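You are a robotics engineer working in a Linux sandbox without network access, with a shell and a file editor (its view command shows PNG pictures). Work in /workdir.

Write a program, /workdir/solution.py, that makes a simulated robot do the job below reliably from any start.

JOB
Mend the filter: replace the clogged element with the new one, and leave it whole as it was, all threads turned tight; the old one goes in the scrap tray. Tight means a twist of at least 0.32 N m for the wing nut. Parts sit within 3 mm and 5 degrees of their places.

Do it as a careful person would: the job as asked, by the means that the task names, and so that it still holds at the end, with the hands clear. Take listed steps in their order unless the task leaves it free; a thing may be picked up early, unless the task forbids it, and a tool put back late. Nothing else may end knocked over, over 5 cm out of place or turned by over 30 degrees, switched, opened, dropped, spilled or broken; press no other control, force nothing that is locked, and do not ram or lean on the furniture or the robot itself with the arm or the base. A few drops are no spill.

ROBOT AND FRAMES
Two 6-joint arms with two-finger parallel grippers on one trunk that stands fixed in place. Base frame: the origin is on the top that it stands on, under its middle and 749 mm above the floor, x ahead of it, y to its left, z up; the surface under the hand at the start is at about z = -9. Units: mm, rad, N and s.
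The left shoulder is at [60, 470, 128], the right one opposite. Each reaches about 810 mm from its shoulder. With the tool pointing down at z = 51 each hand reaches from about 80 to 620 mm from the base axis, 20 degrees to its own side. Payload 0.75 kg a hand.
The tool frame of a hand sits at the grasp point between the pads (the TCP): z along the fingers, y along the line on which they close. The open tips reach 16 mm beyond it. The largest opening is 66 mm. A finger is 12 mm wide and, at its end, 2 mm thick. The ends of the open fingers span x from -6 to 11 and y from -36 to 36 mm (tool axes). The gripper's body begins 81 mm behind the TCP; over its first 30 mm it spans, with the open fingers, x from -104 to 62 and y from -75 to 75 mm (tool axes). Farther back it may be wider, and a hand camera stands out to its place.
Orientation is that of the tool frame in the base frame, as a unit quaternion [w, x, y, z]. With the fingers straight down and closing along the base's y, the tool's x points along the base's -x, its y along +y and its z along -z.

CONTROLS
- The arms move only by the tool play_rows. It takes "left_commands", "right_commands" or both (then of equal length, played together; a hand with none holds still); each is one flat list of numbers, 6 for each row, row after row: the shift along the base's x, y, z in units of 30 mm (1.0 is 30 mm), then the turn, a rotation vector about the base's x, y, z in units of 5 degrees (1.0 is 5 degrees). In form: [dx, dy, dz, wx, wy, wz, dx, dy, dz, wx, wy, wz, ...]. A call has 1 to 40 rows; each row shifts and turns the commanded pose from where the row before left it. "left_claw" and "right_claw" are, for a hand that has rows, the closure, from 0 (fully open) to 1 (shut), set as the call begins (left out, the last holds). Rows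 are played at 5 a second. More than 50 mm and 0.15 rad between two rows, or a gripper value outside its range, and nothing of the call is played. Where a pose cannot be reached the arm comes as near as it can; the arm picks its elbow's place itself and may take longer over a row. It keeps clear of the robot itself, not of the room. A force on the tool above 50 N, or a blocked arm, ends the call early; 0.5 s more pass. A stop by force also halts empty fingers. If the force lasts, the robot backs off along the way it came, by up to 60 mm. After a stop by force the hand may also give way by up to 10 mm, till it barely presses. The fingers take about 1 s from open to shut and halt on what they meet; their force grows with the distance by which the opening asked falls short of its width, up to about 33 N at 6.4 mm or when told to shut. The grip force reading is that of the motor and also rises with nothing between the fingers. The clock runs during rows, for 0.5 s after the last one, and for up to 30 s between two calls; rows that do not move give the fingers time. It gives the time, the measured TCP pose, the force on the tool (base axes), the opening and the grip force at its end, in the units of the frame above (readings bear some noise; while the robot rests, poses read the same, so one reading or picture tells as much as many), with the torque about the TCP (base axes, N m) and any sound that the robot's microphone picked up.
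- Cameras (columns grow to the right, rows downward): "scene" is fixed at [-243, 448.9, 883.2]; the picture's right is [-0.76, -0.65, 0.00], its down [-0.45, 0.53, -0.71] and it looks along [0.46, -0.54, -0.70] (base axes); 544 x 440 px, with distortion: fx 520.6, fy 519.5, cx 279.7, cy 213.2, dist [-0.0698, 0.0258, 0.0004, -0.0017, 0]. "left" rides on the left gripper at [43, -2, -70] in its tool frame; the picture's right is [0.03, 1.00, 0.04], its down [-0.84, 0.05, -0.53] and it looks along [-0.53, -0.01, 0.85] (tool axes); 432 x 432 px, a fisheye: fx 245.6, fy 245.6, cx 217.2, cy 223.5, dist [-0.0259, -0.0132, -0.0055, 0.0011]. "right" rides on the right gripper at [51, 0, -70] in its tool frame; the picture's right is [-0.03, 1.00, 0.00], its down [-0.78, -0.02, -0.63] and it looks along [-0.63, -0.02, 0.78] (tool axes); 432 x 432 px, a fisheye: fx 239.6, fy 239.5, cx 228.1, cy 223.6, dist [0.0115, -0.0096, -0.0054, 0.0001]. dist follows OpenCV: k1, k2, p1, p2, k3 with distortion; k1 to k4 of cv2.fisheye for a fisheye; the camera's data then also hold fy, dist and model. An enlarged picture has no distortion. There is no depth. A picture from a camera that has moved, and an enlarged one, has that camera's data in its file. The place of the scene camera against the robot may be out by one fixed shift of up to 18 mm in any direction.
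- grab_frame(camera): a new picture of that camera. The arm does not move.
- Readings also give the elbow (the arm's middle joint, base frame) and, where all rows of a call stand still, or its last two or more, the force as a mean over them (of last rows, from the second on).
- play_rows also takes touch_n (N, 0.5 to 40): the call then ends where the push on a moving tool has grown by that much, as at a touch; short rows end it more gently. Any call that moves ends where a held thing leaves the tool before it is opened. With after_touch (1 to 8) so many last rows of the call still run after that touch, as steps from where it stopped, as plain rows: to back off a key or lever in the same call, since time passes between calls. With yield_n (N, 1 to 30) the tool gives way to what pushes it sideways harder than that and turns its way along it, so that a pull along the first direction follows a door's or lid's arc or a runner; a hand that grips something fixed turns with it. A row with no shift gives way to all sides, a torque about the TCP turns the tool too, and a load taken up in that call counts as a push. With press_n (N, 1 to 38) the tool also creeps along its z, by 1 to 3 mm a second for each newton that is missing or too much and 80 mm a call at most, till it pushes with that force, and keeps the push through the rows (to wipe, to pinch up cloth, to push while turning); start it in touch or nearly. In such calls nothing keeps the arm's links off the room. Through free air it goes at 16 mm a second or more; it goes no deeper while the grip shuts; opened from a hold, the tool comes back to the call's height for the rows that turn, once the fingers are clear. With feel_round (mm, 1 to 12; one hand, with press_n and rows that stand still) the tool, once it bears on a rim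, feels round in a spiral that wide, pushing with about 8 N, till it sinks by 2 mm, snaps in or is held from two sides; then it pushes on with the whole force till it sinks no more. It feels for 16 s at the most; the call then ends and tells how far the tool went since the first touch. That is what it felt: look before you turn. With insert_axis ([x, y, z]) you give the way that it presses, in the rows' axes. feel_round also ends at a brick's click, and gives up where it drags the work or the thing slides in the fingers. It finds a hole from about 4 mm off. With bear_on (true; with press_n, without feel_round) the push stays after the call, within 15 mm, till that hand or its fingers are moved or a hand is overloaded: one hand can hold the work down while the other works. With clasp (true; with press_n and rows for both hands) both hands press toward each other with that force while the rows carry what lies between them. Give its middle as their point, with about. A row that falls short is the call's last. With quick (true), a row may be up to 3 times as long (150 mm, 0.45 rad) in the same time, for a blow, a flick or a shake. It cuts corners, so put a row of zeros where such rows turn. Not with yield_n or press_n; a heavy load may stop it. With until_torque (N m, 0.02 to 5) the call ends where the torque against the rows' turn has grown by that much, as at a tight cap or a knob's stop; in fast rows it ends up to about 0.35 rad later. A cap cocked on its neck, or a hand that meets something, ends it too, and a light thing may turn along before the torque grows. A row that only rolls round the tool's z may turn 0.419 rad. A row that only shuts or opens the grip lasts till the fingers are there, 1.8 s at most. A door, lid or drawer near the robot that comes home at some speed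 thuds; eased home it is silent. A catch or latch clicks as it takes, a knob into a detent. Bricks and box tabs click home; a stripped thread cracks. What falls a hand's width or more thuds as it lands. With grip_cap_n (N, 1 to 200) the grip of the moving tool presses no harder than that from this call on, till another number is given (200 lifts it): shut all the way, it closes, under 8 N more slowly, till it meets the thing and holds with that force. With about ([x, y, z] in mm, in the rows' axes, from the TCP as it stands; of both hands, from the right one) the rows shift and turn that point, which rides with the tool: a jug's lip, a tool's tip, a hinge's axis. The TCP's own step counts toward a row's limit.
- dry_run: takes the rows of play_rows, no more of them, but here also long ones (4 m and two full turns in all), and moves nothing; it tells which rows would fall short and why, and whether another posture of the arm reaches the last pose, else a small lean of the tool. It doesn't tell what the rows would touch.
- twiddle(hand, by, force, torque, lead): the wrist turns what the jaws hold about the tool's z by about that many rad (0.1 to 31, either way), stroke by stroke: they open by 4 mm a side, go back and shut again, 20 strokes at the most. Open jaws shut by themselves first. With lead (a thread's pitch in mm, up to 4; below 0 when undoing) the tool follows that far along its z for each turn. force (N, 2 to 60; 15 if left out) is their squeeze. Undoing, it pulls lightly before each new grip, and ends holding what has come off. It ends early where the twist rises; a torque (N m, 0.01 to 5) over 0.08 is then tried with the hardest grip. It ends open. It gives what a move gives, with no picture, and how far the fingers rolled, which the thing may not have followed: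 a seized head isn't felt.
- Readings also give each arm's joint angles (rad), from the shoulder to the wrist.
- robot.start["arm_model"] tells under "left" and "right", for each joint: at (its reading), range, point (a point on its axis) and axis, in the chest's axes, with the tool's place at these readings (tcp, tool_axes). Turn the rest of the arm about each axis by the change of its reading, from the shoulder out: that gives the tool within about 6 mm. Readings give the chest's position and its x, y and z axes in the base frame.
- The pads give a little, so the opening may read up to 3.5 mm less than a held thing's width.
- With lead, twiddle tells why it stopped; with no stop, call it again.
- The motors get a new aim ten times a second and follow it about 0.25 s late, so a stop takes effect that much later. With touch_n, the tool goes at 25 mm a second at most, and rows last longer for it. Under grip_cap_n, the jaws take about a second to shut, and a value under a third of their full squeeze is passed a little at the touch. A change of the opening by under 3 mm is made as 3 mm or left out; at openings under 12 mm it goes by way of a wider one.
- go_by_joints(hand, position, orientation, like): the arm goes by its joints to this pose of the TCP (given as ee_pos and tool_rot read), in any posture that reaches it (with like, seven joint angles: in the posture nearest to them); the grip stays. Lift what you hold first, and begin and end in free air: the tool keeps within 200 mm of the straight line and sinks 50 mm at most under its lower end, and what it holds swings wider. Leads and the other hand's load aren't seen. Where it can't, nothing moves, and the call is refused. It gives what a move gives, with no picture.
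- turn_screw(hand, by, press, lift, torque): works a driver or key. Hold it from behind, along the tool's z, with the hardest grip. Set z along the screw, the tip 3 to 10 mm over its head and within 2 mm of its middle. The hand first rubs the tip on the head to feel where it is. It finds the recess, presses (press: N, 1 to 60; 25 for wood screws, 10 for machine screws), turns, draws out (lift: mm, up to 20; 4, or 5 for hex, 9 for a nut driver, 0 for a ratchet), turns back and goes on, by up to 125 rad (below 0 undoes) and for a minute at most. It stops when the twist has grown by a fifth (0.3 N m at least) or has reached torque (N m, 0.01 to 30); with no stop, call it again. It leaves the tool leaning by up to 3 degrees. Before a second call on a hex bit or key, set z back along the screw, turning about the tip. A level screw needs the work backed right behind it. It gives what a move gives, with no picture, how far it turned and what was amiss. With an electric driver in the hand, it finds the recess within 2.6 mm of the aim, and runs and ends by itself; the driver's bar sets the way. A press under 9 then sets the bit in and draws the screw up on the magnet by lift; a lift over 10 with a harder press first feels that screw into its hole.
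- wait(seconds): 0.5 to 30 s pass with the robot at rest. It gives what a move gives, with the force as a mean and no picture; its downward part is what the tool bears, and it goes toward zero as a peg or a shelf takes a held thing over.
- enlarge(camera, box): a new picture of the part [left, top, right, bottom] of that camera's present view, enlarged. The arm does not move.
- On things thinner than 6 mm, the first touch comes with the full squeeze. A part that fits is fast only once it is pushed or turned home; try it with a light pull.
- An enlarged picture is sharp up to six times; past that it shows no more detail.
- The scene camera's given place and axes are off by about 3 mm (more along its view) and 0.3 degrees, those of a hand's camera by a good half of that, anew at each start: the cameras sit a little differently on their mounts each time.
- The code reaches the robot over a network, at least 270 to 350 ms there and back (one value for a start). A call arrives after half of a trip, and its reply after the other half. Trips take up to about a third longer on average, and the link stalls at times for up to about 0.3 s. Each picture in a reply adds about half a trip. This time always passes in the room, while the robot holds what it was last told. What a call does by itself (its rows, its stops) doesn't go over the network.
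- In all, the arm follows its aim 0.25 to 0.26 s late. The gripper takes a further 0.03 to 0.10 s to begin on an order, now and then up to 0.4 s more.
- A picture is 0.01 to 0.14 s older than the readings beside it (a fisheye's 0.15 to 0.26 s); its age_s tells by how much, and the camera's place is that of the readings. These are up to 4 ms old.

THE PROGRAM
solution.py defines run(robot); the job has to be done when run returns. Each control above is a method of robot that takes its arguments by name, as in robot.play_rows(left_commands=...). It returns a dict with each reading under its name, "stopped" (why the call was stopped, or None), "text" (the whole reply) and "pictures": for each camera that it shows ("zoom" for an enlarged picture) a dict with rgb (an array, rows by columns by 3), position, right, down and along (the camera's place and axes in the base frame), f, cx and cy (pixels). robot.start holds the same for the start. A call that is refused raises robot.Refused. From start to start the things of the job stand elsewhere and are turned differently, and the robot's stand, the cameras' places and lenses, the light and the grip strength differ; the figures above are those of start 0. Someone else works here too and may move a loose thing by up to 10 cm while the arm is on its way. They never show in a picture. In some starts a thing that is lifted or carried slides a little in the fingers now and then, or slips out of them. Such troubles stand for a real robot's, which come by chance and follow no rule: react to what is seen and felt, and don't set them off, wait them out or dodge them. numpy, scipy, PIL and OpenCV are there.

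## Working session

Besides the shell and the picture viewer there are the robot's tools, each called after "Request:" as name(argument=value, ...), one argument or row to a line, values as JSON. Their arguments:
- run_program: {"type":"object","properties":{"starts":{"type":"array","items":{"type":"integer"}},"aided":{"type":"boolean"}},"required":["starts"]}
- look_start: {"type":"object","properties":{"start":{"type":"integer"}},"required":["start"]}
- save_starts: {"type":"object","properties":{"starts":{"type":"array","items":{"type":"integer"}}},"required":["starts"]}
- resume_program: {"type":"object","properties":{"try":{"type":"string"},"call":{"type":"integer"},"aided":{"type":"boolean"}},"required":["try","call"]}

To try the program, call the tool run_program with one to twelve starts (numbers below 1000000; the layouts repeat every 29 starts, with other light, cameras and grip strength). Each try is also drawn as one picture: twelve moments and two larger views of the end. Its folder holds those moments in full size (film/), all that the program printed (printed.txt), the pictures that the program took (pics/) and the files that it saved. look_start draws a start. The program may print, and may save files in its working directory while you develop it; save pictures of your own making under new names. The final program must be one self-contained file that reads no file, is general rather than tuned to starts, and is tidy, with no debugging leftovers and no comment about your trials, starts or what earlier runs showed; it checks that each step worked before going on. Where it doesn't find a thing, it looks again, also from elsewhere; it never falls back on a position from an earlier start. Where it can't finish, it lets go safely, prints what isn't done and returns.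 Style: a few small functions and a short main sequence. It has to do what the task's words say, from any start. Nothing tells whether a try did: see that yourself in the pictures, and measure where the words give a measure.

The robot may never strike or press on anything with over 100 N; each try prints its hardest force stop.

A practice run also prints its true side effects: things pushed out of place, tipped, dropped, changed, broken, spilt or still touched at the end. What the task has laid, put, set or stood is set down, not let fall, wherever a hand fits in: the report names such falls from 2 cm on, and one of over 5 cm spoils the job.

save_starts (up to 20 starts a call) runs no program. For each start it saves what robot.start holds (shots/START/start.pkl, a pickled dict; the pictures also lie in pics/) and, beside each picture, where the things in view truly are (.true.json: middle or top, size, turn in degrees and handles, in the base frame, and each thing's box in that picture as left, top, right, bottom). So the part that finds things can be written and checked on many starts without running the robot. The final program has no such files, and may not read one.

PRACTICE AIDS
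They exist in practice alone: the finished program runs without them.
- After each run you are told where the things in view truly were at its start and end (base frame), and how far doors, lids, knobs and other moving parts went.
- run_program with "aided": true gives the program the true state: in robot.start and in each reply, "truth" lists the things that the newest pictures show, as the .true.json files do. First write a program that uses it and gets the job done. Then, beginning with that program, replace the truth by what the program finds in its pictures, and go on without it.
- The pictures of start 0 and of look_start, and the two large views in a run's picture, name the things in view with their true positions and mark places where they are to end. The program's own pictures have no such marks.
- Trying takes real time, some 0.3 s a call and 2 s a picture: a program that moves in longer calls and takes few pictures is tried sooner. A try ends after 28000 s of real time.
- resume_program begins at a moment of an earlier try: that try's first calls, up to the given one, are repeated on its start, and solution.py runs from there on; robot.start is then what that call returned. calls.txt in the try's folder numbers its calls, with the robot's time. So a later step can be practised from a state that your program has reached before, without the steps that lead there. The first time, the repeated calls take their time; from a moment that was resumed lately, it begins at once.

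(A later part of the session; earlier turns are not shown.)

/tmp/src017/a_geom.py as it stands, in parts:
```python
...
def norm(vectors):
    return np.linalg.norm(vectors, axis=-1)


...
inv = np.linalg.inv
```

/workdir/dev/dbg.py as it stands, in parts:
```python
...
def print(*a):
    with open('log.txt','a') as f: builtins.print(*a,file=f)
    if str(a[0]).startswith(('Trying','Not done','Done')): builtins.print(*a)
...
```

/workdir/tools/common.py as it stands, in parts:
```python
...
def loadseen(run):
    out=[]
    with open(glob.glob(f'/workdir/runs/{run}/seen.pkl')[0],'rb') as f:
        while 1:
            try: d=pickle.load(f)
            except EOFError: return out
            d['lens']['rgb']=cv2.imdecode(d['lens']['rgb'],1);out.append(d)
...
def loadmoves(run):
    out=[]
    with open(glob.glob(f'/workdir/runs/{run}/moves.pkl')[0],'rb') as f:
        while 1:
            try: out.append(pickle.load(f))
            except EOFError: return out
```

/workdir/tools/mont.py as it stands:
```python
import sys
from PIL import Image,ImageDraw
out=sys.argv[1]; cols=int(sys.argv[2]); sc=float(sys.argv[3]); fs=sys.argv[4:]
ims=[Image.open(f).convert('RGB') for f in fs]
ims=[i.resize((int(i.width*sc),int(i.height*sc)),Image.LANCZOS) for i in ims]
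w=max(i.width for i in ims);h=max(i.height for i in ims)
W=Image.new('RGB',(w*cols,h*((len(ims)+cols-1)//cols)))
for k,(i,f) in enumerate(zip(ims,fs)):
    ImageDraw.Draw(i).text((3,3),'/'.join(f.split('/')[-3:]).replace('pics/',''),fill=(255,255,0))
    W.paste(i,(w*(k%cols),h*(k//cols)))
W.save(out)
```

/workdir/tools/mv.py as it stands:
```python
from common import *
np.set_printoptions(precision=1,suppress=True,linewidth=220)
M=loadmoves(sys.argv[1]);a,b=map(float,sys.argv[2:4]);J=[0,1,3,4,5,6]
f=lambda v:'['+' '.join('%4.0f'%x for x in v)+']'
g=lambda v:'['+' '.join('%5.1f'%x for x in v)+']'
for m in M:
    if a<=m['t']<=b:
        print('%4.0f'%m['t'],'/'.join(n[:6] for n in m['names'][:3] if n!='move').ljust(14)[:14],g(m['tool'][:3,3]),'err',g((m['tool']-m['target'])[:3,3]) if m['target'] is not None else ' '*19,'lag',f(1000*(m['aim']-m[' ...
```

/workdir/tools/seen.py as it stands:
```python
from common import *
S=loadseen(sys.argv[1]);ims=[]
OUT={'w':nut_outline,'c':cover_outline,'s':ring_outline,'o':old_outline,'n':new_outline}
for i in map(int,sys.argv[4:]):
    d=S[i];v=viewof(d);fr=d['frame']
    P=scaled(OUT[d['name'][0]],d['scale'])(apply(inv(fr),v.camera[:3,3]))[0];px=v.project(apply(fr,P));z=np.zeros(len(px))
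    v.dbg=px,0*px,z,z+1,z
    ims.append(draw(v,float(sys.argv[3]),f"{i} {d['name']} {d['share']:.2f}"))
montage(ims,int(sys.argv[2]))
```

```bash
cd /workdir; cp -r src /tmp/src019; for s in 2 7 9 8 10; do echo "=== $s"; grep -B4 -A9 "^Trying" runs/019_start$s/log.txt | cut -c1-140; done
```

```text
=== 2
    see29 old element 0.86 d [-0.4  0.2  0.3] seat [-1.5  0.7 -0.1] tilt [ 0.2 -0.1] hand [31.2  0.5 79.3]
    lower 19.9/4/0 13.3/2/0 12.1/3/0 5.6/3/1 4.6/2/0 4.8/3/1 -1.8/1/2
  shut t611 [ 0.7 -0.7 -0.9] q7 -0.00 lag -0.007 Fz 1.2 T 0.03 w 60.0
TEXT 613.9 left stopped in row 8 (left hand): the held thing left the tool; the commanded pose is now the measured one
Trying again: stopped in row 8 (left hand): the held thing left the tool; the commanded pose is now the measured one
    see30 old element 0.83 d [-0.8  0.7 -1.2] seat [-0.8  0.7 -1.2] tilt [-0.   0.2] hand [  0.   -0.9 178.7]
tray [354. 204.] [126. 179.]
plan old element left lean 0.40 cost 0.40 [302.4 -61.4  27.2] [354.4 204.5  -5.6]
    see31 old element 0.90 d [-0.5  0.8  1. ] seat [-1.3  1.5 -0.1] tilt [ 0.2 -0.1] hand [ 42.6  -2.5 111.6]
    see32 old element 0.55 d [-0.5 -3.5 -2.2] seat [-1.8 -2.  -2.3] tilt [0.7 1.4] hand [29.4 -2.8 86. ]
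    lower 15.1/4/2 10.6/4/2 5.5/0/2 1.5/2/2 1.1/3/1 1.1/4/2 -1.0/1/2
  shut t684 [ 0.9 -1.5 -1. ] q7 -0.01 lag -0.002 Fz 4.5 T -0.03 w 60.0
    hold 0.49 0.59
    see33 old element 0.59 d [ 2.2 -1.4 -3. ] seat [ 52.3 264.8  30.1] tilt [-1.8  1.4] hand [19.3  0.1 54.9]
--
    see47 cover 0.93 d [-0.4  1.   0.5] seat [ -88.5 -202.1 -124. ] tilt [0.2 0.2] hand [ 3.5  1.6 38.5]
    lower 10.8/2/0 7.2/4/0 4.7/1/0 1.5/3/0 -0.9/1/0
  shut t982 [-0.2  0.1 -0.1] q7 -0.04 lag -0.002 Fz 0.7 T -0.08 w 59.0
TEXT 991.5 right stopped in row 15 (right hand): the held thing left the tool; the commanded pose is now the measured one
Trying again: stopped in row 15 (right hand): the held thing left the tool; the commanded pose is now the measured one
    see48 cover 0.07 d [-0.1  4.3  2.7] seat [-0.1  4.3  2.7] tilt [-0.  0.] hand [-4.3  3.2 86. ]
    see49 cover 0.96 d [ 0.5 13.1  2.8] seat [-157.7   90.2 -123.7] tilt [ 0.4 -0.2] hand [-113.2  378.3  335.8]
search cover [145.5  28.1  -6.7] 0.9583333333333334 1.0
plan cover right lean 0.00 cost 0.00 [145.5  28.1  -6.7] [303.2 -62.1 116.9]
    see50 cover 0.85 d [-4.1  2.3  2.7] seat [-161.8   92.5 -120.9] tilt [-0.2 -0.2] hand [ 1.9  3.6 89.5]
    see51 cover 0.94 d [-0.7 -0.5  0.6] seat [-162.5   91.9 -120.3] tilt [ 0.  -0.4] hand [ 2.1  0.3 38.2]
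    lower 11.2/2/0 9.1/1/0 5.7/3/1 2.6/-1/1 0.0/3/0
  shut t1043 [-0.  -0.9 -0.3] q7 -0.04 lag 0.001 Fz 2.3 T -0.03 w 59.1
    hold 0.91 0.97
=== 7
tray [  9. 174.] [182. 137.]
plan new element right lean 0.00 cost 0.06 [ 153.5 -163.5    3.4] [128.4 -19.8  37.3]
    see33 new element 0.94 d [ 2.  -0.6 -2.6] seat [  27.1 -144.3  -36.6] tilt [ 0.1 -0. ] hand [  3.7  -1.  128.2]
    see34 new element 0.02 d [-2.2 -3.8  2.5] seat [  24.9 -148.   -34. ] tilt [-0. -0.] hand [ 7.3  3.3 79.8]
Trying again: the new element is not where it was expected
    see35 new element 0.24 d [ 0.6  1.8 -7.8] seat [ 0.6  1.8 -7.8] tilt [0.2 0.4] hand [ -2.4   0.8 179.8]
    see36 new element 0.94 d [ 0.2 -1.   1.2] seat [ -18.2 -211.2  -34.9] tilt [-0.2 -0.5] hand [ 57.1 174.7 327.5]
search new element [ 110.2 -231.     2.5] 0.944 0.8888888888888888
plan new element right lean 0.00 cost 0.00 [ 110.2 -231.     2.5] [128.4 -19.8  37.3]
    see37 new element 0.94 d [ 1.9 -0.5 -1.8] seat [ -16.3 -211.7  -36.6] tilt [0.  0.1] hand [  3.   -0.9 125.8]
    see38 new element 0.96 d [ 0.7  0.  -1.3] seat [ -15.6 -211.6  -37.9] tilt [-0.2  0.1] hand [ 3.   1.8 82.7]
    lower 18.7/3/0 12.6/3/0 8.2/4/0 4.8/3/0 2.3/2/0 -0.4/4/0
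  shut t751 [ 0.1  0.2 -0.8] q7 -0.04 lag 0.004 Fz 2.5 T 0.02 w 56.8
    hold 0.95 0.82
=== 9
tray [180. 199.] [130. 153.]
plan new element right lean 0.00 cost 0.00 [ 125.6 -163.9   -2.1] [301.3 -70.8  37.1]
    see29 new element 0.94 d [ 1.1 -0.3 -0.8] seat [-174.6  -93.4  -40.1] tilt [0.1 0.1] hand [  4.1  -1.  128.6]
    see30 new element 0.01 d [-2.7  1.6  3.6] seat [-177.3  -91.8  -36.5] tilt [0.1 0.1] hand [ 3.4  3.9 84.8]
Trying again: the new element is not where it was expected
    see31 new element 0.22 d [ 1.1  0.7 -7.7] seat [ 1.1  0.7 -7.7] tilt [ 0.2 -0.4] hand [ -0.5  -0.4 190.4]
    see32 new element 0.92 d [ 1.   2.5 -0.3] seat [-120.3 -151.7  -39.4] tilt [-0.2 -0.2] hand [-10.2 146.8 330.5]
search new element [ 181.  -222.5   -2.3] 0.9153225806451613 0.7083333333333334
plan new element right lean 0.00 cost 0.00 [ 181.  -222.5   -2.3] [301.3 -70.8  37.1]
    see33 new element 0.95 d [ 1.7 -0.2 -0.5] seat [-118.6 -151.9  -39.9] tilt [ 0.1 -0. ] hand [  2.7  -2.8 127.3]
    see34 new element 0.96 d [ 0.7  0.4 -0. ] seat [-118.  -151.5  -39.9] tilt [-0.  0.] hand [ 3.   0.1 87. ]
    lower 22.4/3/0 15.9/4/0 9.8/4/0 7.0/3/0 5.1/3/0 2.0/3/0 -0.8/2/0
  shut t630 [ 0.2  0.1 -0.7] q7 0.01 lag 0.002 Fz 4.1 T -0.03 w 61.8
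    hold 0.89 0.89
=== 8
    see27 old element 0.80 d [-0.4 -0.4 -0.3] seat [-0.6 -0.7 -0.9] tilt [0.1 0.2] hand [34.  -0.4 74.5]
    lower 18.3/3/0 11.9/4/0 6.8/4/0 3.0/4/0 -0.4/4/0
  shut t562 [-0.8  0.8 -0.2] q7 0.10 lag 0.011 Fz 3.3 T -0.07 w 55.4
TEXT 565.1 right stopped in row 8 (right hand): the held thing left the tool; the commanded pose is now the measured one
Trying again: stopped in row 8 (right hand): the held thing left the tool; the commanded pose is now the measured one
    see28 old element 0.81 d [-0.2 -0.  -0.6] seat [-0.2 -0.  -0.6] tilt [ 0. -0.] hand [ -0.2  -0.2 168.6]
tray [180. 130.] [180. 130.]
plan old element right lean 0.48 cost 0.48 [ 268.1 -118.    29.8] [180.  130.   -0.9]
    see29 old element 0.89 d [ 0.2 -0.5 -0.1] seat [ 0.  -0.5 -0.7] tilt [0.  0.2] hand [ 53.2  -1.  112. ]
    see30 old element 0.79 d [-0.5 -0.7 -0.5] seat [-0.5 -1.2 -1.2] tilt [0.1 0.2] hand [33.6 -1.1 73.6]
    lower 18.9/4/0 12.4/4/0 8.8/4/0 5.3/2/0 4.2/4/0 0.5/2/1
  shut t613 [0.7 0.8 0.6] q7 0.08 lag 0.009 Fz 0.4 T -0.01 w 55.2
    hold 0.92 0.92
    see31 old element 0.92 d [0.3 0.7 0.5] seat [-86.9 249.9  39.9] tilt [0.2 0. ] hand [21.2  0.  48.7]
=== 10
    see27 old element 0.82 d [-0.2  0.3  0.4] seat [-1.  -0.  -0.1] tilt [ 0.2 -0.4] hand [42.2  0.6 66.4]
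    lower 14.6/1/1 12.6/4/1 9.0/4/2 7.7/4/2 5.2/4/3 2.9/2/3 0.5/3/3
  shut t556 [ 0.7  0.4 -0. ] q7 -0.00 lag -0.005 Fz 4.6 T -0.04 w 54.1
TEXT 559.0 left stopped in row 8 (left hand): the held thing left the tool; the commanded pose is now the measured one
Trying again: stopped in row 8 (left hand): the held thing left the tool; the commanded pose is now the measured one
    see28 old element 0.86 d [ 0.3 -0.5 -0.1] seat [ 0.3 -0.5 -0.1] tilt [ 0.2 -0. ] hand [ -3.    0.2 163.1]
tray [296. 214.] [153. 141.]
plan old element left lean 0.64 cost 0.64 [ 258.6 -151.1   27.2] [295.6 213.9  -3.2]
    see29 old element 0.87 d [-0.3  0.4 -0.2] seat [ 0.  -0.2 -0.3] tilt [ 0.2 -0.4] hand [ 69.5   1.1 103.3]
    see30 old element 0.81 d [-0.4 -0.3  0.3] seat [-0.3 -0.4  0. ] tilt [ 0.2 -0.3] hand [40.3 -0.6 67.1]
    lower 19.7/4/0 15.3/3/0 11.7/4/1 7.2/2/2 4.7/3/1 2.1/4/1 -1.3/3/1
  shut t627 [ 0.8 -0.8  1.4] q7 -0.01 lag -0.000 Fz -0.1 T -0.02 w 54.1
    hold 0.83 0.84
    see31 old element 0.83 d [0.4 0.5 0. ] seat [ 36.1 364.7  35.8] tilt [ 0.8 -0.9] hand [26.9 -0.1 45.6]
```

View /workdir/runs/019_start2/film.png

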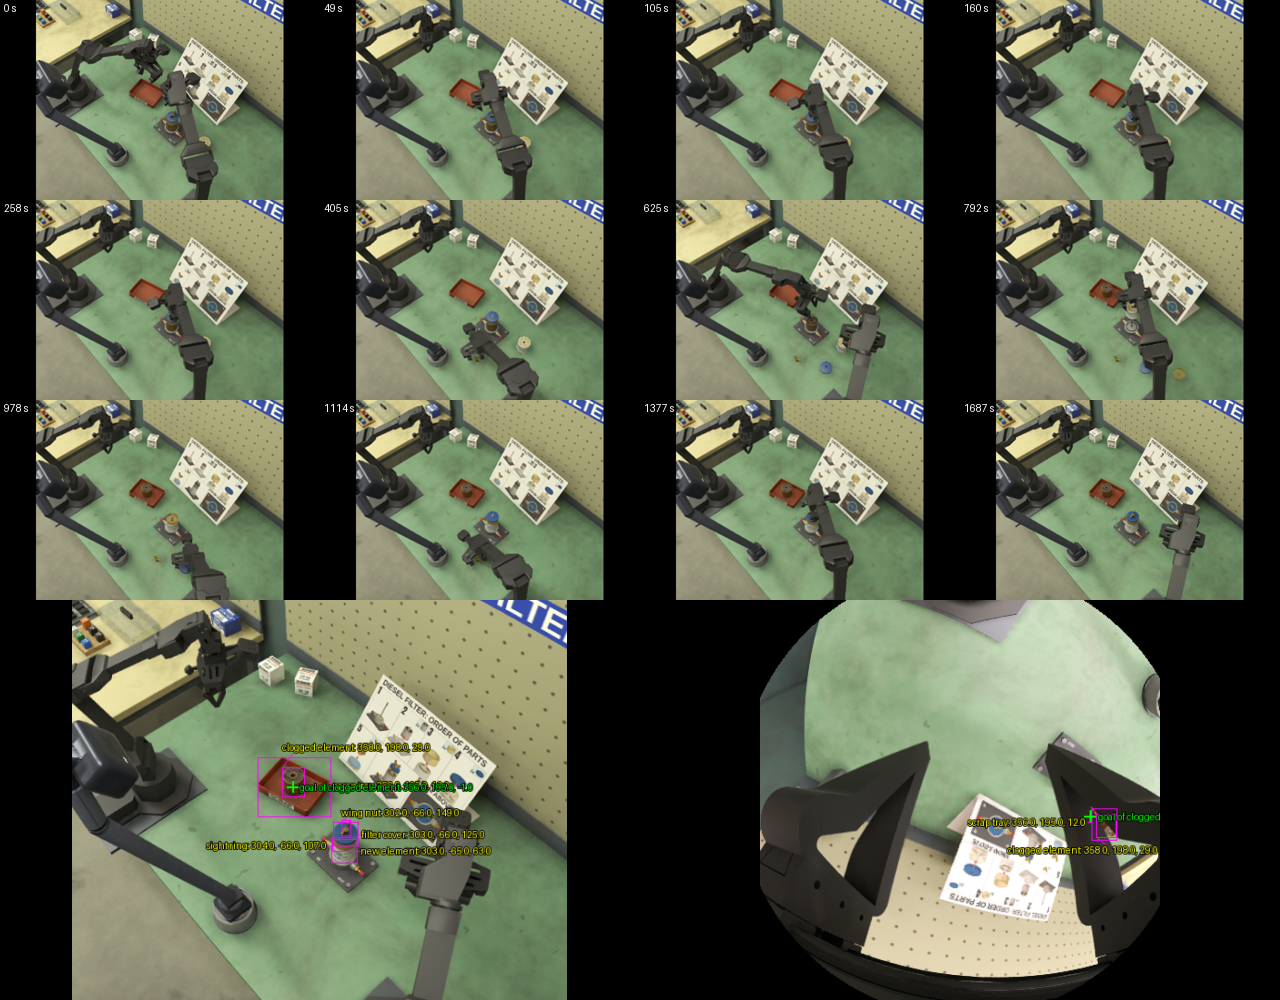

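```bash
cd /workdir/tools; python3 seen.py 019_start2 4 0.9 32 33 34 47 50 51 52 54; python3 mv.py 019_start2 980 995;  grep -A32 "shut t1043" ../runs/019_start2/log.txt | cut -c1-140; tail -3 ../runs/019_start2/log.txt
```

```text
 981 settle/pick    [216.5 -261.4  13.0] err [ -0.2   0.1  -0.1] lag [   5   -5   -2   -9   -2   -2] b [   4   -4    3   -4   -1   -2] F [  -1    0   -4] 66.0
 982 claw/seize/pic [216.5 -261.4  13.0] err                     lag [   5   -5   -2   -9   -2   -2] b [   4   -4    4   -6   -2   -2] F [  -1    0    1] 59.0
 987 travel/bring   [217.2 -262.3 190.2] err [  0.7  -1.0   1.0] lag [   5   -8   -4   -1    1  -11] b [   4   -4    4   -6   -2   -2] F [  -0   -0   -4] 59.0
 993 travel/bring   [305.0 -60.2 193.3] err [  0.3  -1.1   4.1] lag [   1   -1    2   -1   -7    0] b [   4   -4    4   -6   -2   -2] F [  -2   -4   -3] 0.0
 994 rise/let_go    [306.0 -60.0 193.2] err [  1.1   0.2  -0.1] lag [   4   -4    3   -1    3   -2] b [   4   -4    4   -6   -2   -2] F [   6    8    3] 0.0
  shut t1043 [-0.  -0.9 -0.3] q7 -0.04 lag 0.001 Fz 2.3 T -0.03 w 59.1
    hold 0.91 0.97
    see52 cover 0.91 d [-0.1 -0.  -0.1] seat [ 0.1 -1.  45.6] tilt [-0.4 -0.7] hand [ 2.6  0.2 20. ]
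    hold 0.96 0.96
    see53 cover 0.96 d [ 0.   0.  -0.1] seat [ 0.4  0.3 34.1] tilt [-0.2 -0.4] hand [ 2.6  0.2 20.2]
    lower 6.7/3/0 5.4/3/0 1.7/2/0 0.1/4/0 -0.2/8/0 -0.2/8/1 -0.2/12/2
  slip t1076 [-0.1  0.  -0.2] q7 -0.04 lag 0.000 Fz 11.8 T -0.02 w 59.0
    see54 cover 0.94 d [0.4 0.9 0. ] seat [ 0.4 -0.2  0. ] tilt [-0.2 -0.1] hand [-0.   0.7 42.8]
plan wing nut right lean 0.00 cost 0.00 [ 136.1 -140.1   -8.8] [303.2 -62.1 138.6]
    see55 wing nut 0.91 d [ 0.3  0.3 -1.2] seat [-166.8  -77.7 -140.2] tilt [-0.1  0.2] hand [ 1.9 -0.8 88.2]
    see56 wing nut 0.87 d [-0.5  0.2  1.1] seat [-167.3  -77.5 -139.1] tilt [0.3 0.2] hand [ 1.6  1.1 47.7]
    lower 24.1/3/0 18.7/2/0 12.5/3/0 8.0/3/0 4.0/3/0 1.3/2/0 0.3/3/0
  shut t1119 [-0.5  0.2 -0.3] q7 -0.33 lag 0.000 Fz 1.3 T 0.04 w 18.6
    hold 0.79 0.79
    see57 wing nut 0.79 d [-0.6  0.2 -0.1] seat [ 0.2  0.9 33.5] tilt [0.2 0.1] hand [ 1.9  0.1 17.8]
    hold 0.78 0.78
    see58 wing nut 0.78 d [ 0.  -0.1  0.1] seat [-0.3 -0.1 21.5] tilt [0.1 0.1] hand [ 1.9  0.1 17.8]
    lower 8.4/2/0 3.8/2/0 1.2/4/0 1.1/10/0
  slip t1144 [-0.9 -0.1  1.1] q7 -0.04 lag -0.003 Fz 9.8 T -0.13 w 18.6
    see59 wing nut 0.97 d [-0.5 -0.1 -0.7] seat [-0.6 -0.4  9.2] tilt [0.3 0. ] hand [ 3.1  0.6 54.4]
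plan wing nut right lean 0.00 cost 0.00 [302.6 -62.5 139.5] [303.2 -62.1 130.2]
    see60 wing nut 0.82 d [-1.  -0.2 -0.4] seat [-1.6 -0.6  8.8] tilt [ 0.3 -0.1] hand [-1.4  0.4 50.6]
  on t1196 [ 1.3 -0.5 13.9] q7 1.55 lag 0.012 Fz 3.7 T 0.1 w 18.5
    see61 wing nut 0.88 d [-0.   0.   0.3] seat [-1.6 -0.6  9.2] tilt [0.2 0.3] hand [-0.2  0.  13.3]
  on t1245 [ 1.9 -1.3 15.3] q7 1.56 lag 0.005 Fz -0.2 T 0.14 w 18.5
    see62 wing nut 0.88 d [-0.2  0.2 -0.7] seat [-1.8 -0.4  8.4] tilt [0.2 0.3] hand [-2.5  0.1 16.7]
  on t1272 [ 2.3 -1.5 16.3] q7 1.56 lag 0.003 Fz 0.0 T 0.15 w 18.5
    see63 wing nut 0.88 d [ 0.2 -0.2 -0.7] seat [-1.6 -0.6  7.7] tilt [0.1 0.5] hand [-2.8  0.6 16.2]
  on t1297 [ 1.5 -0.9 15.4] q7 1.56 lag 0.009 Fz -0.2 T 0.12 w 18.5
    see64 wing nut 0.87 d [ 0.2  0.2 -0.6] seat [-1.4 -0.5  7.1] tilt [0.  0.3] hand [-1.6 -1.  14. ]
  on t1323 [ 1.9 -1.5 14.8] q7 1.56 lag 0.004 Fz 0.5 T 0.14 w 18.5
    see65 wing nut 0.86 d [-0.2 -0.1 -0.5] seat [-1.5 -0.6  6.6] tilt [0.1 0.4] hand [-2.8  0.6 14.5]
  on t1349 [ 2.2 -1.5 14.3] q7 1.55 lag 0.008 Fz 0.1 T 0.15 w 18.5
  on t1673 [ 0.6 -1.2 17.3] q7 1.34 lag 0.040 Fz 1.7 T 0.93 w 20.1
    see75 wing nut 0.89 d [ 1.2 -0.8 -0.6] seat [-0.3 -1.1 -0.1] tilt [0.4 0.3] hand [ 0.   1.3 56.1]
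Done
```

View /workdir/v/m.png

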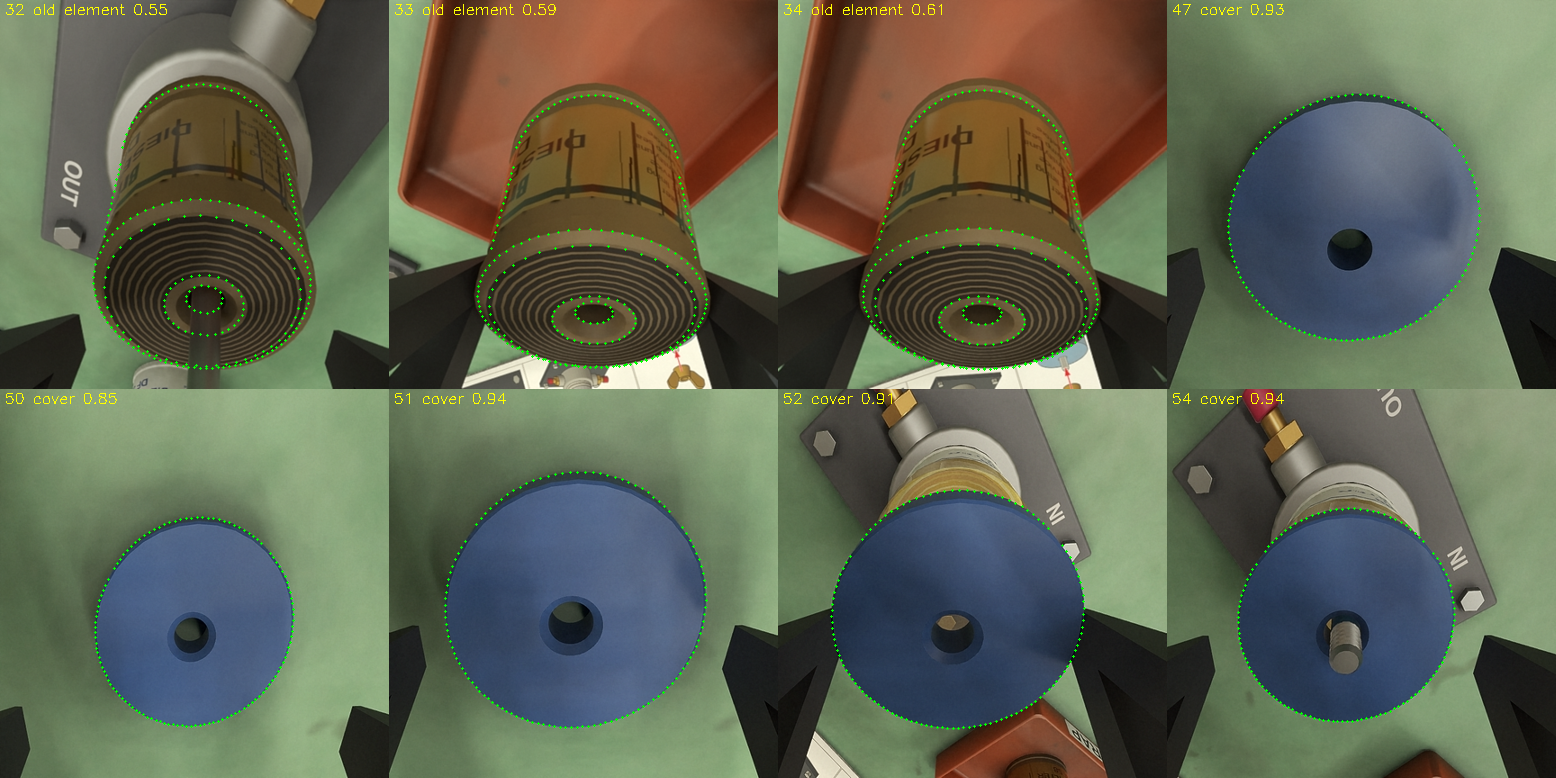

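```bash
cd /workdir/tools; cat > slides.py <<'E'
from common import *
np.set_printoptions(precision=1)
n=0
for f in sorted(sum([glob.glob(f'/workdir/runs/{p}*/seen.pkl') for p in sys.argv[1:]],[])):
    run=f.split('/')[-2]
    for i,d in enumerate(loadseen(run)):
        if d['tilt']:
            n+=1
            a,b=inv(d['tool'])@d['guess'],inv(d['tool'])@d['frame']
            dv=(b-a)[:3,3];ang=np.degrees(np.cross(a[:3,2],b[:3,2]))
            if norm(dv)>2.2 or norm(ang)>2.5 or d['share']<.62: print(run,i,d['name'],'%.2f'%d['share'],dv,ang,d['width'])
        elif .4<d['share']<.66: print('   low',run,i,d['name'],'%.2f'%d['share'],(d['frame']-d['guess'])[:3,3])
print(n)
E
python3 slides.py 019; cd ..; grep -h "^TEXT" runs/013*/log.txt | cut -c1-120; grep -B75 "^Trying" runs/019_start16/log.txt | cut -c1-130 | grep -A22 "plan new"
```

```text
019_start11 39 sight ring 0.74 [-0.8  0.2  2.7] [-0.1 -0.8 -0. ] 52.5
019_start11 44 cover 0.86 [ 0.6 -0.1  3.1] [0.  0.2 0. ] 52.5
019_start11 49 wing nut 0.83 [-0.   2.8  0.3] [-0.4  0.2 -0. ] 16.5
   low 019_start2 32 old element 0.55 [-0.5 -3.5 -2.2]
019_start2 33 old element 0.59 [-1.2  0.4  3.7] [-0.3 -2.7  0.1] 60.0
019_start2 34 old element 0.61 [0.1 0.2 0. ] [ 0.   0.1 -0. ] 60.0
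019_start2 43 sight ring 0.60 [-0.7  0.1 -0.3] [ 0.3  0.3 -0. ] 59.3
019_start4 10 wing nut 0.48 [-0.6  0.   1.4] [ 0.   0.4 -0. ] 18.5
019_start4 11 wing nut 0.54 [-0.7 -0.1  1.5] [ 0.5  0.9 -0. ] 18.5
   low 019_start4 24 old element 0.50 [-0.9 -3.1 -2.1]
019_start4 26 old element 0.89 [ 1.5  1.1 -1.5] [-0.6  0.9  0.2] 59.5
019_start4 35 sight ring 0.61 [-0.2 -0.2 -0.3] [-0.   0.3 -0. ] 59.2
019_start4 36 sight ring 0.56 [ 0.1 -0.  -0.1] [ 0.1  0.2 -0. ] 59.2
019_start4 45 wing nut 0.61 [ 0.2  0.1 -0.6] [-0.6 -0.3  0. ] 18.5
   low 019_start7 32 old element 0.56 [ 0.7  1.  -3.3]
019_start8 18 cover 0.89 [0.3 0.3 2.6] [ 0.  -0.3  0. ] 55.4
019_start8 41 sight ring 0.75 [ 0.5 -0.7  4.3] [0.4 0.2 0. ] 55.3
019_start8 51 wing nut 0.60 [ 0.6  0.  -0.1] [0.1 0.6 0. ] 17.3
204
TEXT 1047.7 left heard: thud stopped in row 14 (left hand): the held thing left the tool; the commanded pose is now the 
plan new element right lean 0.00 cost 0.00 [ 151.  -270.5   -3.6] [ 229.4 -134.5   32.7]
    see33 new element 0.94 d [-1.3 -1.3  0.8] seat [ -79.7 -137.2  -35.6] tilt [ 0.1 -0.1] hand [  5.4  -0.1 124.6]
    see34 new element 0.97 d [0.4 0.3 0.3] seat [ -79.3 -137.   -35.2] tilt [ 0.1 -0.2] hand [ 3.4 -0.1 82.5]
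    lower 21.4/3/0 15.7/4/0 10.1/3/0 7.3/3/0 4.5/4/0 2.8/3/0 -0.7/3/0
  shut t687 [ 0.1 -0.4 -0. ] q7 -0.01 lag -0.002 Fz 0.5 T 0.07 w 57.5
    hold 0.90 0.49
    see35 new element 0.90 d [0.4 0.1 0.7] seat [ -0.4  -0.2 132.4] tilt [-0.1  0. ] hand [ 2.6  0.1 54.2]
    hold 0.91 0.80
    see36 new element 0.91 d [-0. -0.  0.] seat [ -0.    0.3 120.7] tilt [-0.  -0.2] hand [ 2.6  0.1 54.2]
    lower 17.8/2/0 12.6/3/0 10.4/2/0 6.5/3/1 5.2/-1/1 4.7/6/1 4.8/12/2
  slip t754 [0.8 0.8 4.8] q7 -0.02 lag 0.000 Fz 11.7 T -0.01 w 57.3
    lower 5.5/2/0 4.9/4/0 4.9/10/1
  slip t766 [-0.5  0.8  4.9] q7 -0.01 lag 0.004 Fz 9.9 T 0.2 w 57.3
    lower 5.9/-1/0 4.9/5/0 4.8/5/1 4.8/10/2
  slip t777 [ 0.1 -1.3  4.8] q7 -0.02 lag 0.006 Fz 9.6 T 0.08 w 57.3
    lower 4.8/4/0 4.8/6/0 4.7/8/1 4.7/9/2 4.7/12/3
  slip t789 [0.3 1.  4.7] q7 -0.01 lag -0.007 Fz 12.1 T -0.09 w 57.3
    lower 7.8/2/0 5.1/2/1 4.7/4/1 4.7/5/1 4.7/10/2
  slip t801 [1.3 0.3 4.7] q7 -0.02 lag -0.001 Fz 9.9 T -0.02 w 57.3
    lower 4.7/1/0 4.7/10/0
  slip t810 [-0.9 -0.3  4.7] q7 -0.01 lag 0.006 Fz 9.6 T 0.09 w 57.3
    lower 4.8/1/0 4.7/6/0 4.8/11/1
  slip t828 [-0.4  1.   4.8] q7 -0.01 lag 0.000 Fz 10.7 T 0.09 w 57.3
```

```bash
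cd /workdir; for d in runs/019_start*; do echo "== $d $(grep -c ' off ' $d/log.txt) off $(grep -c ' on t' $d/log.txt) on; slips $(grep -c ' slip t' $d/log.txt); $(grep '^cal' $d/log.txt)"; grep "^sight\|^mount\|^search" $d/log.txt | cut -c1-70; grep ' on t' $d/log.txt | tail -1; tail -2 $d/log.txt | head -1| cut -c1-90; grep "^plan" $d/log.txt | awk '{for(i=1;i<=NF;i++) if($i=="lean") printf "%s:%s/%s ", substr($(i-1),1,1),$(i+1),$(i+3)}'; echo; done; cd tools; python3 - <<'E'
from common import *
import collections
C=collections.Counter()
for s in (0,1,4,5,6,7,9,11):
    for m in loadmoves(f'019_start{s}'): C['/'.join([n for n in m['names'] if n!='move'][:2])]+=1/8
print(C.most_common(16))
for s in (0,1,2,4,5,6,7,8,9,10,11,16):
    M=loadmoves(f'019_start{s}');m=max(M,key=lambda m:norm(np.array(m['F'])));print(s,m['t'],m['names'],m['F'])
E
```

```text
== runs/019_start0 8 off 12 on; slips 4; cal [ 305.7 -165.6  -12.3] [61.8  0.9]
sight left 0.3036039796218374 [ 302.9 -165.     0.7]
search new element [ 209.4 -191.5  -12.4] 0.928 0.5
  on t1245 [-0.8  0.2 17.3] q7 -1.39 lag 0.034 Fz 5.1 T 0.86 w 19.2
    see60 wing nut 0.83 d [ 0.3  0.2 -0.8] seat [-0.5  0.  -0.1] tilt [-0.1 -0. ] hand [ 1
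r:0.00/0.00 r:0.00/0.00 r:0.00/0.00 r:0.00/0.00 r:0.32/0.32 r:0.40/0.52 r:0.00/0.00 r:0.00/0.00 r:0.00/0.00 r:0.00/0.00 
== runs/019_start1 8 off 12 on; slips 4; cal [336.  -55.1   3.7] [59.4  1. ]
sight left 0.5299929220142173 [335.  -40.7   2.9]
sight left 0.5478439101674197 [334.  -41.5   1.7]
search new element [ 421.5 -238.4    4.3] 0.9718358384238349 0.8194444
  on t1494 [ 0.5  2.  23.9] q7 -0.34 lag 0.036 Fz 5.7 T 0.88 w 15.8
    see60 wing nut 0.89 d [-0.1 -0.7 -0.3] seat [ 0.5  0.1 -0.5] tilt [0.2 0.4] hand [ 5.3
r:0.00/0.00 r:0.00/0.00 r:0.00/0.00 r:0.00/0.00 r:0.40/0.40 r:0.00/0.00 r:0.00/0.00 r:0.00/0.00 r:0.00/0.00 r:0.00/0.00 
== runs/019_start10 11 off 11 on; slips 4; cal [ 258.3 -150.6   -7.2] [55.5  1. ]
search new element [ 138.7 -175.3   -7.2] 0.9010324280575452 0.0972222
  on t1487 [ 1.  -0.9 17.2] q7 1.44 lag 0.027 Fz 11.9 T 0.94 w 17.9
    see65 wing nut 0.89 d [ 1.3 -0.6 -0.3] seat [ 0.2 -0.9  0.4] tilt [ 0.3 -0.1] hand [-5
r:0.00/0.00 r:0.00/0.00 r:0.00/0.00 r:0.00/0.00 l:0.64/0.64 l:0.64/0.64 r:0.00/0.00 r:0.00/0.00 r:0.00/0.00 r:0.00/0.00 r:0.00/0.00 
== runs/019_start11 12 off 13 on; slips 4; cal [ 202.  -118.7    1. ] [54.2  1. ]
search new element [  47.8 -213.6    0.8] 0.9365079365079365 0.4166666
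  on t1442 [-0.7  0.9 19.3] q7 -1.25 lag 0.022 Fz 7.7 T 0.87 w 15.9
    see65 wing nut 0.84 d [ 0.1 -0.1  0.3] seat [-0.   0.4  0.4] tilt [ 0.  -0.2] hand [ 1
r:0.00/0.00 r:0.00/0.00 r:0.00/0.00 r:0.00/0.00 l:0.48/0.48 r:0.00/0.00 r:0.00/0.00 r:0.00/0.00 r:0.00/0.00 r:0.00/0.00 
== runs/019_start16 13 off 14 on; slips 24; cal [ 229.4 -134.5   -4.1] [59.4  0.8]
search new element [ 151.  -270.5   -3.6] 0.9838709677419355 0.3055555
  on t1902 [-1.3  1.3 20.6] q7 -1.13 lag 0.054 Fz 8.0 T 0.86 w 17.2
    see67 wing nut 0.85 d [ 0.2  0.2 -0.3] seat [-0.6 -0.1 -0.1] tilt [0.1 0.1] hand [ 2.9
r:0.00/0.00 r:0.00/0.00 r:0.00/0.00 r:0.00/0.00 l:0.56/0.56 r:0.00/0.00 r:0.00/0.00 r:0.00/0.00 r:0.00/0.00 r:0.00/0.00 
== runs/019_start2 13 off 15 on; slips 4; cal [303.2 -62.1  -9.6] [61.1  0.9]
search new element [ 358.9 -244.7  -12. ] 0.9373991050720215 0.75
search cover [145.5  28.1  -6.7] 0.9583333333333334 1.0
  on t1673 [ 0.6 -1.2 17.3] q7 1.34 lag 0.040 Fz 1.7 T 0.93 w 20.1
    see75 wing nut 0.89 d [ 1.2 -0.8 -0.6] seat [-0.3 -1.1 -0.1] tilt [0.4 0.3] hand [ 0. 
r:0.00/0.00 r:0.00/0.00 r:0.00/0.00 r:0.00/0.00 l:0.40/0.40 l:0.40/0.40 r:0.00/0.00 r:0.00/0.00 r:0.00/0.00 r:0.00/0.00 r:0.00/0.00 r:0.00/0.00 
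== runs/019_start4 8 off 12 on; slips 4; cal [276.3 -57.6  -0.1] [60.8  0.7]
search new element [ 191.5 -192.6   -0.2] 0.9 0.625
  on t1307 [ 0.3  1.6 22. ] q7 -0.25 lag 0.012 Fz 5.8 T 0.87 w 17.2
    see60 wing nut 0.87 d [ 0.2 -0.2 -0. ] seat [ 0.1  0.2 -0.1] tilt [0.4 0. ] hand [ 1.7
r:0.00/0.00 r:0.00/0.00 r:0.00/0.00 r:0.00/0.00 l:0.32/0.32 r:0.00/0.00 r:0.00/0.00 r:0.00/0.00 r:0.00/0.00 r:0.00/0.00 
== runs/019_start5 9 off 12 on; slips 4; cal [261.7   1.6  -3.4] [58.   0.7]
search new element [ 190.9 -136.9   -3.1] 0.9519206050842528 0.9027777
  on t1362 [-0.6 -1.8 22. ] q7 -0.36 lag -0.036 Fz 1.1 T 0.89 w 16.6
    see61 wing nut 0.90 d [-0.4 -0.6 -0.6] seat [-0.5 -0.  -0.8] tilt [0.2 0. ] hand [ 3.3
l:0.00/0.00 l:0.00/0.00 l:0.00/0.00 l:0.00/0.00 l:0.08/0.08 r:0.08/0.08 l:0.00/0.00 l:0.00/0.00 l:0.00/0.00 l:0.00/0.00 
== runs/019_start6 9 off 12 on; slips 4; cal [210.8 -68.5  -5.7] [56.6  1.1]
search new element [  38.  -258.5   -5.8] 0.9800796812749004 0.3888888
  on t1332 [ 1.4  0.  19.7] q7 0.77 lag 0.017 Fz 5.5 T 0.86 w 17.4
    see61 wing nut 0.91 d [ 0.8 -0.5 -0.2] seat [0.3 0.3 0.1] tilt [0.4 0.2] hand [ 1.4  2
r:0.00/0.00 r:0.00/0.00 r:0.00/0.00 r:0.00/0.00 l:0.24/0.24 r:0.00/0.00 r:0.00/0.00 r:0.00/0.00 r:0.00/0.00 r:0.00/0.00 
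== runs/019_start7 13 off 16 on; slips 7; cal [128.4 -19.8   1.3] [58.  1.]
search new element [ 153.5 -163.5    3.4] 0.9282868525896414 0.8472222
search new element [ 110.2 -231.     2.5] 0.944 0.8888888888888888
  on t1776 [ 1.   1.7 20.8] q7 0.27 lag 0.013 Fz 7.4 T 0.87 w 16.5
    see73 wing nut 0.89 d [-0.3 -0.5  0.2] seat [0.5 0.4 0.1] tilt [0.3 0.2] hand [ 3.3 -0
r:0.00/0.00 r:0.00/0.00 r:0.00/0.00 r:0.00/0.00 l:0.00/0.06 r:0.00/0.06 r:0.00/0.00 r:0.00/0.00 r:0.00/0.00 r:0.00/0.00 r:0.00/0.00 
== runs/019_start8 11 off 15 on; slips 4; cal [ 268.2 -118.    -4.9] [56.7  5.1]
search new element [  82.2 -124.5   -5. ] 0.9241429151050629 0.7777777
  on t1564 [ 1.  -0.9 20. ] q7 1.62 lag 0.041 Fz 10.5 T 0.91 w 16.6
    see69 wing nut 0.92 d [ 0.8 -0.2 -0.7] seat [ 0.1 -0.3 -0.7] tilt [0.4 0.1] hand [ 1.3
r:0.00/0.00 r:0.00/0.00 r:0.00/0.00 r:0.00/0.00 r:0.48/0.48 r:0.48/0.48 r:0.00/0.12 r:0.00/0.00 r:0.00/0.00 r:0.00/0.00 r:0.00/0.00 
== runs/019_start9 9 off 12 on; slips 4; cal [301.3 -70.8  -2. ] [63.   0.9]
sight left 0.382189879581846 [293.6 -51.8  15.3]
sight left 0.4039337380308854 [296.4 -50.2  12.9]
sight left 0.24912075762982133 [278.2 -52.1  16.3]
search new element [ 125.6 -163.9   -2.1] 0.9337381755828857 0.8194444
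search new element [ 181.  -222.5   -2.3] 0.9153225806451613 0.7083333
  on t1426 [ 0.9 -0.4 18.2] q7 -0.01 lag 0.014 Fz 3.3 T 0.87 w 20.0
    see65 wing nut 0.90 d [ 0.1 -0.7  0.1] seat [ 0.2 -0.  -0.6] tilt [0.3 0.2] hand [-2.5
r:0.00/0.00 r:0.00/0.00 r:0.00/0.00 r:0.00/0.00 l:0.48/0.48 r:0.00/0.00 r:0.00/0.00 r:0.00/0.00 r:0.00/0.00 r:0.00/0.00 r:0.00/0.00 
[('roll/turn_down', 176.375), ('lower/slip_on', 61.125), ('lower/place', 52.375), ('settle/grip_nut', 51.25), ('settle/bring', 43.625), ('lower/pick', 43.125), ('rise/let_go', 29.625), ('claw/let_go', 29.625), ('claw/seize', 29.125), ('settle/pick', 28.375), ('travel/pick', 25.0), ('travel/bring', 24.375), ('roll/grip_nut', 22.125), ('rise/tighten', 13.625), ('settle/sight_filter', 12.5), ('travel/overviews', 12.25)]
0 272.8 ['move', 'lower', 'place', 'shift'] [-5.3, -2.9, 20.8]
1 452.6 ['move', 'lower', 'place', 'shift'] [-2.0, -5.9, 20.8]
2 687.9 ['move', 'travel', 'bring', 'place'] [-7.6, 15.6, -9.5]
4 482.5 ['move', 'travel', 'bring', 'place'] [-6.5, 15.6, -8.5]
5 68.0 ['move', 'survey', 'run', '<module>'] [-6.5, -16.8, -7.7]
6 21.5 ['move', 'settle', 'sight_filter', 'survey'] [-6.1, 15.0, -7.3]
7 414.4 ['move', 'lower', 'place', 'shift'] [-1.2, -1.0, 20.9]
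8 38.6 ['move', 'survey', 'run', '<module>'] [-6.4, 17.3, -5.7]
9 28.1 ['move', 'settle', 'sight_filter', 'survey'] [-3.4, 16.9, -7.1]
10 34.5 ['move', 'settle', 'sight_filter', 'survey'] [5.6, -18.1, 3.6]
11 34.2 ['move', 'survey', 'run', '<module>'] [-5.4, 18.4, -6.8]
16 598.5 ['move', 'travel', 'bring', 'place'] [-6.4, 18.0, -9.1]
```

```bash
cd /workdir; for d in runs/019_start*; do echo "$d $(grep '^plan' $d/log.txt | sed -n '1p;3p;4p' | sed 's/.*\] \[/[/' | tr '\n' ' ')"; done; ls runs/019_start9/pics | head -40 | tr '\n' ' '; cat tools/room.py; python3 tools/mont.py v/m.png 6 0.6 $(ls runs/019_start9/pics/*zoom.png | sed -n 2,7p) $(ls runs/019_start8/pics/*zoom.png | sed -n '2,7p;9,14p')
```

```text
runs/019_start0 [ 275.  -365.   -12.3] [ 380.  -330.   -12.3] [ 115.  -255.   -12.3] 
runs/019_start1 [ 160.  -125.     3.7] [ 275.  -260.     3.7] [ 135.  -255.     3.7] 
runs/019_start10 [ 265.  -335.    -7.2] [ 290.  -465.    -7.2] [ 410.  -555.    -7.2] 
runs/019_start11 [ 240. -295.    1.] [ 290. -420.    1.] [ 390. -530.    1.] 
runs/019_start16 [ 305.  -345.    -4.1] [ 285.  -480.    -4.1] [  15.  -180.    -4.1] 
runs/019_start2 [ 135.  -140.    -9.6] [ 215.  -265.    -9.6] [ 310.  -395.    -9.6] 
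runs/019_start4 [ 335.  -245.    -0.1] [ 245.  -320.    -0.1] [  90.  -250.    -0.1] 
runs/019_start5 [390.  305.   -3.4] [300.  385.   -3.4] [380.  515.   -3.4] 
runs/019_start6 [ 245.  -270.    -5.7] [ 315.  -395.    -5.7] [ 295.  -550.    -5.7] 
runs/019_start7 [ 220.  -285.     1.3] [  25.  -185.     1.3] [ 290.  -400.     1.3] 
runs/019_start8 [ 280.  -315.    -4.9] [ 140.  -260.    -4.9] [ 395.  -330.    -4.9] 
runs/019_start9 [ 380. -270.   -2.] [ 245. -280.   -2.] [ 335. -410.   -2.] 
000_left.json 000_left.png 000_right.json 000_right.png 000_scene.json 000_scene.png 006_zoom.json 006_zoom.png 010_zoom.json 010_zoom.png 012_zoom.json 012_zoom.png 015_zoom.json 015_zoom.png 017_zoom.json 017_zoom.png 021_zoom.json 021_zoom.png 023_zoom.json 023_zoom.png 028_zoom.json 028_zoom.png 031_zoom.json 031_zoom.png 033_zoom.json 033_zoom.png 036_zoom.json 036_zoom.png 038_zoom.json 038_zoom.png 041_zoom.json 041_zoom.png 043_zoom.json 043_zoom.png 049_right.json 049_right.png 050_zoom.json 050_zoom.png 052_right.json 052_right.png from common import *
class R: pass
ims=[]
for s in range(40):
    rb=R();rb.start=pickle.load(open(f'/workdir/shots/{s}/start.pkl','rb'))
    for c in('left',):
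        a=Arm(rb,c);v=View(rb.start['pictures'][c],a.gains);b=Bench([],pose([250,0,-5]),1);t=b.table();r=room_on(t,v)
        im=np.nan_to_num(v.sample(v.project(t)));im[r==0]*=[1,.4,.4];im[r>85]*=[.6,.6,1.6];ims.append(np.clip(im,0,255).astype(np.uint8)[:,90:])
montage(ims,8)
```

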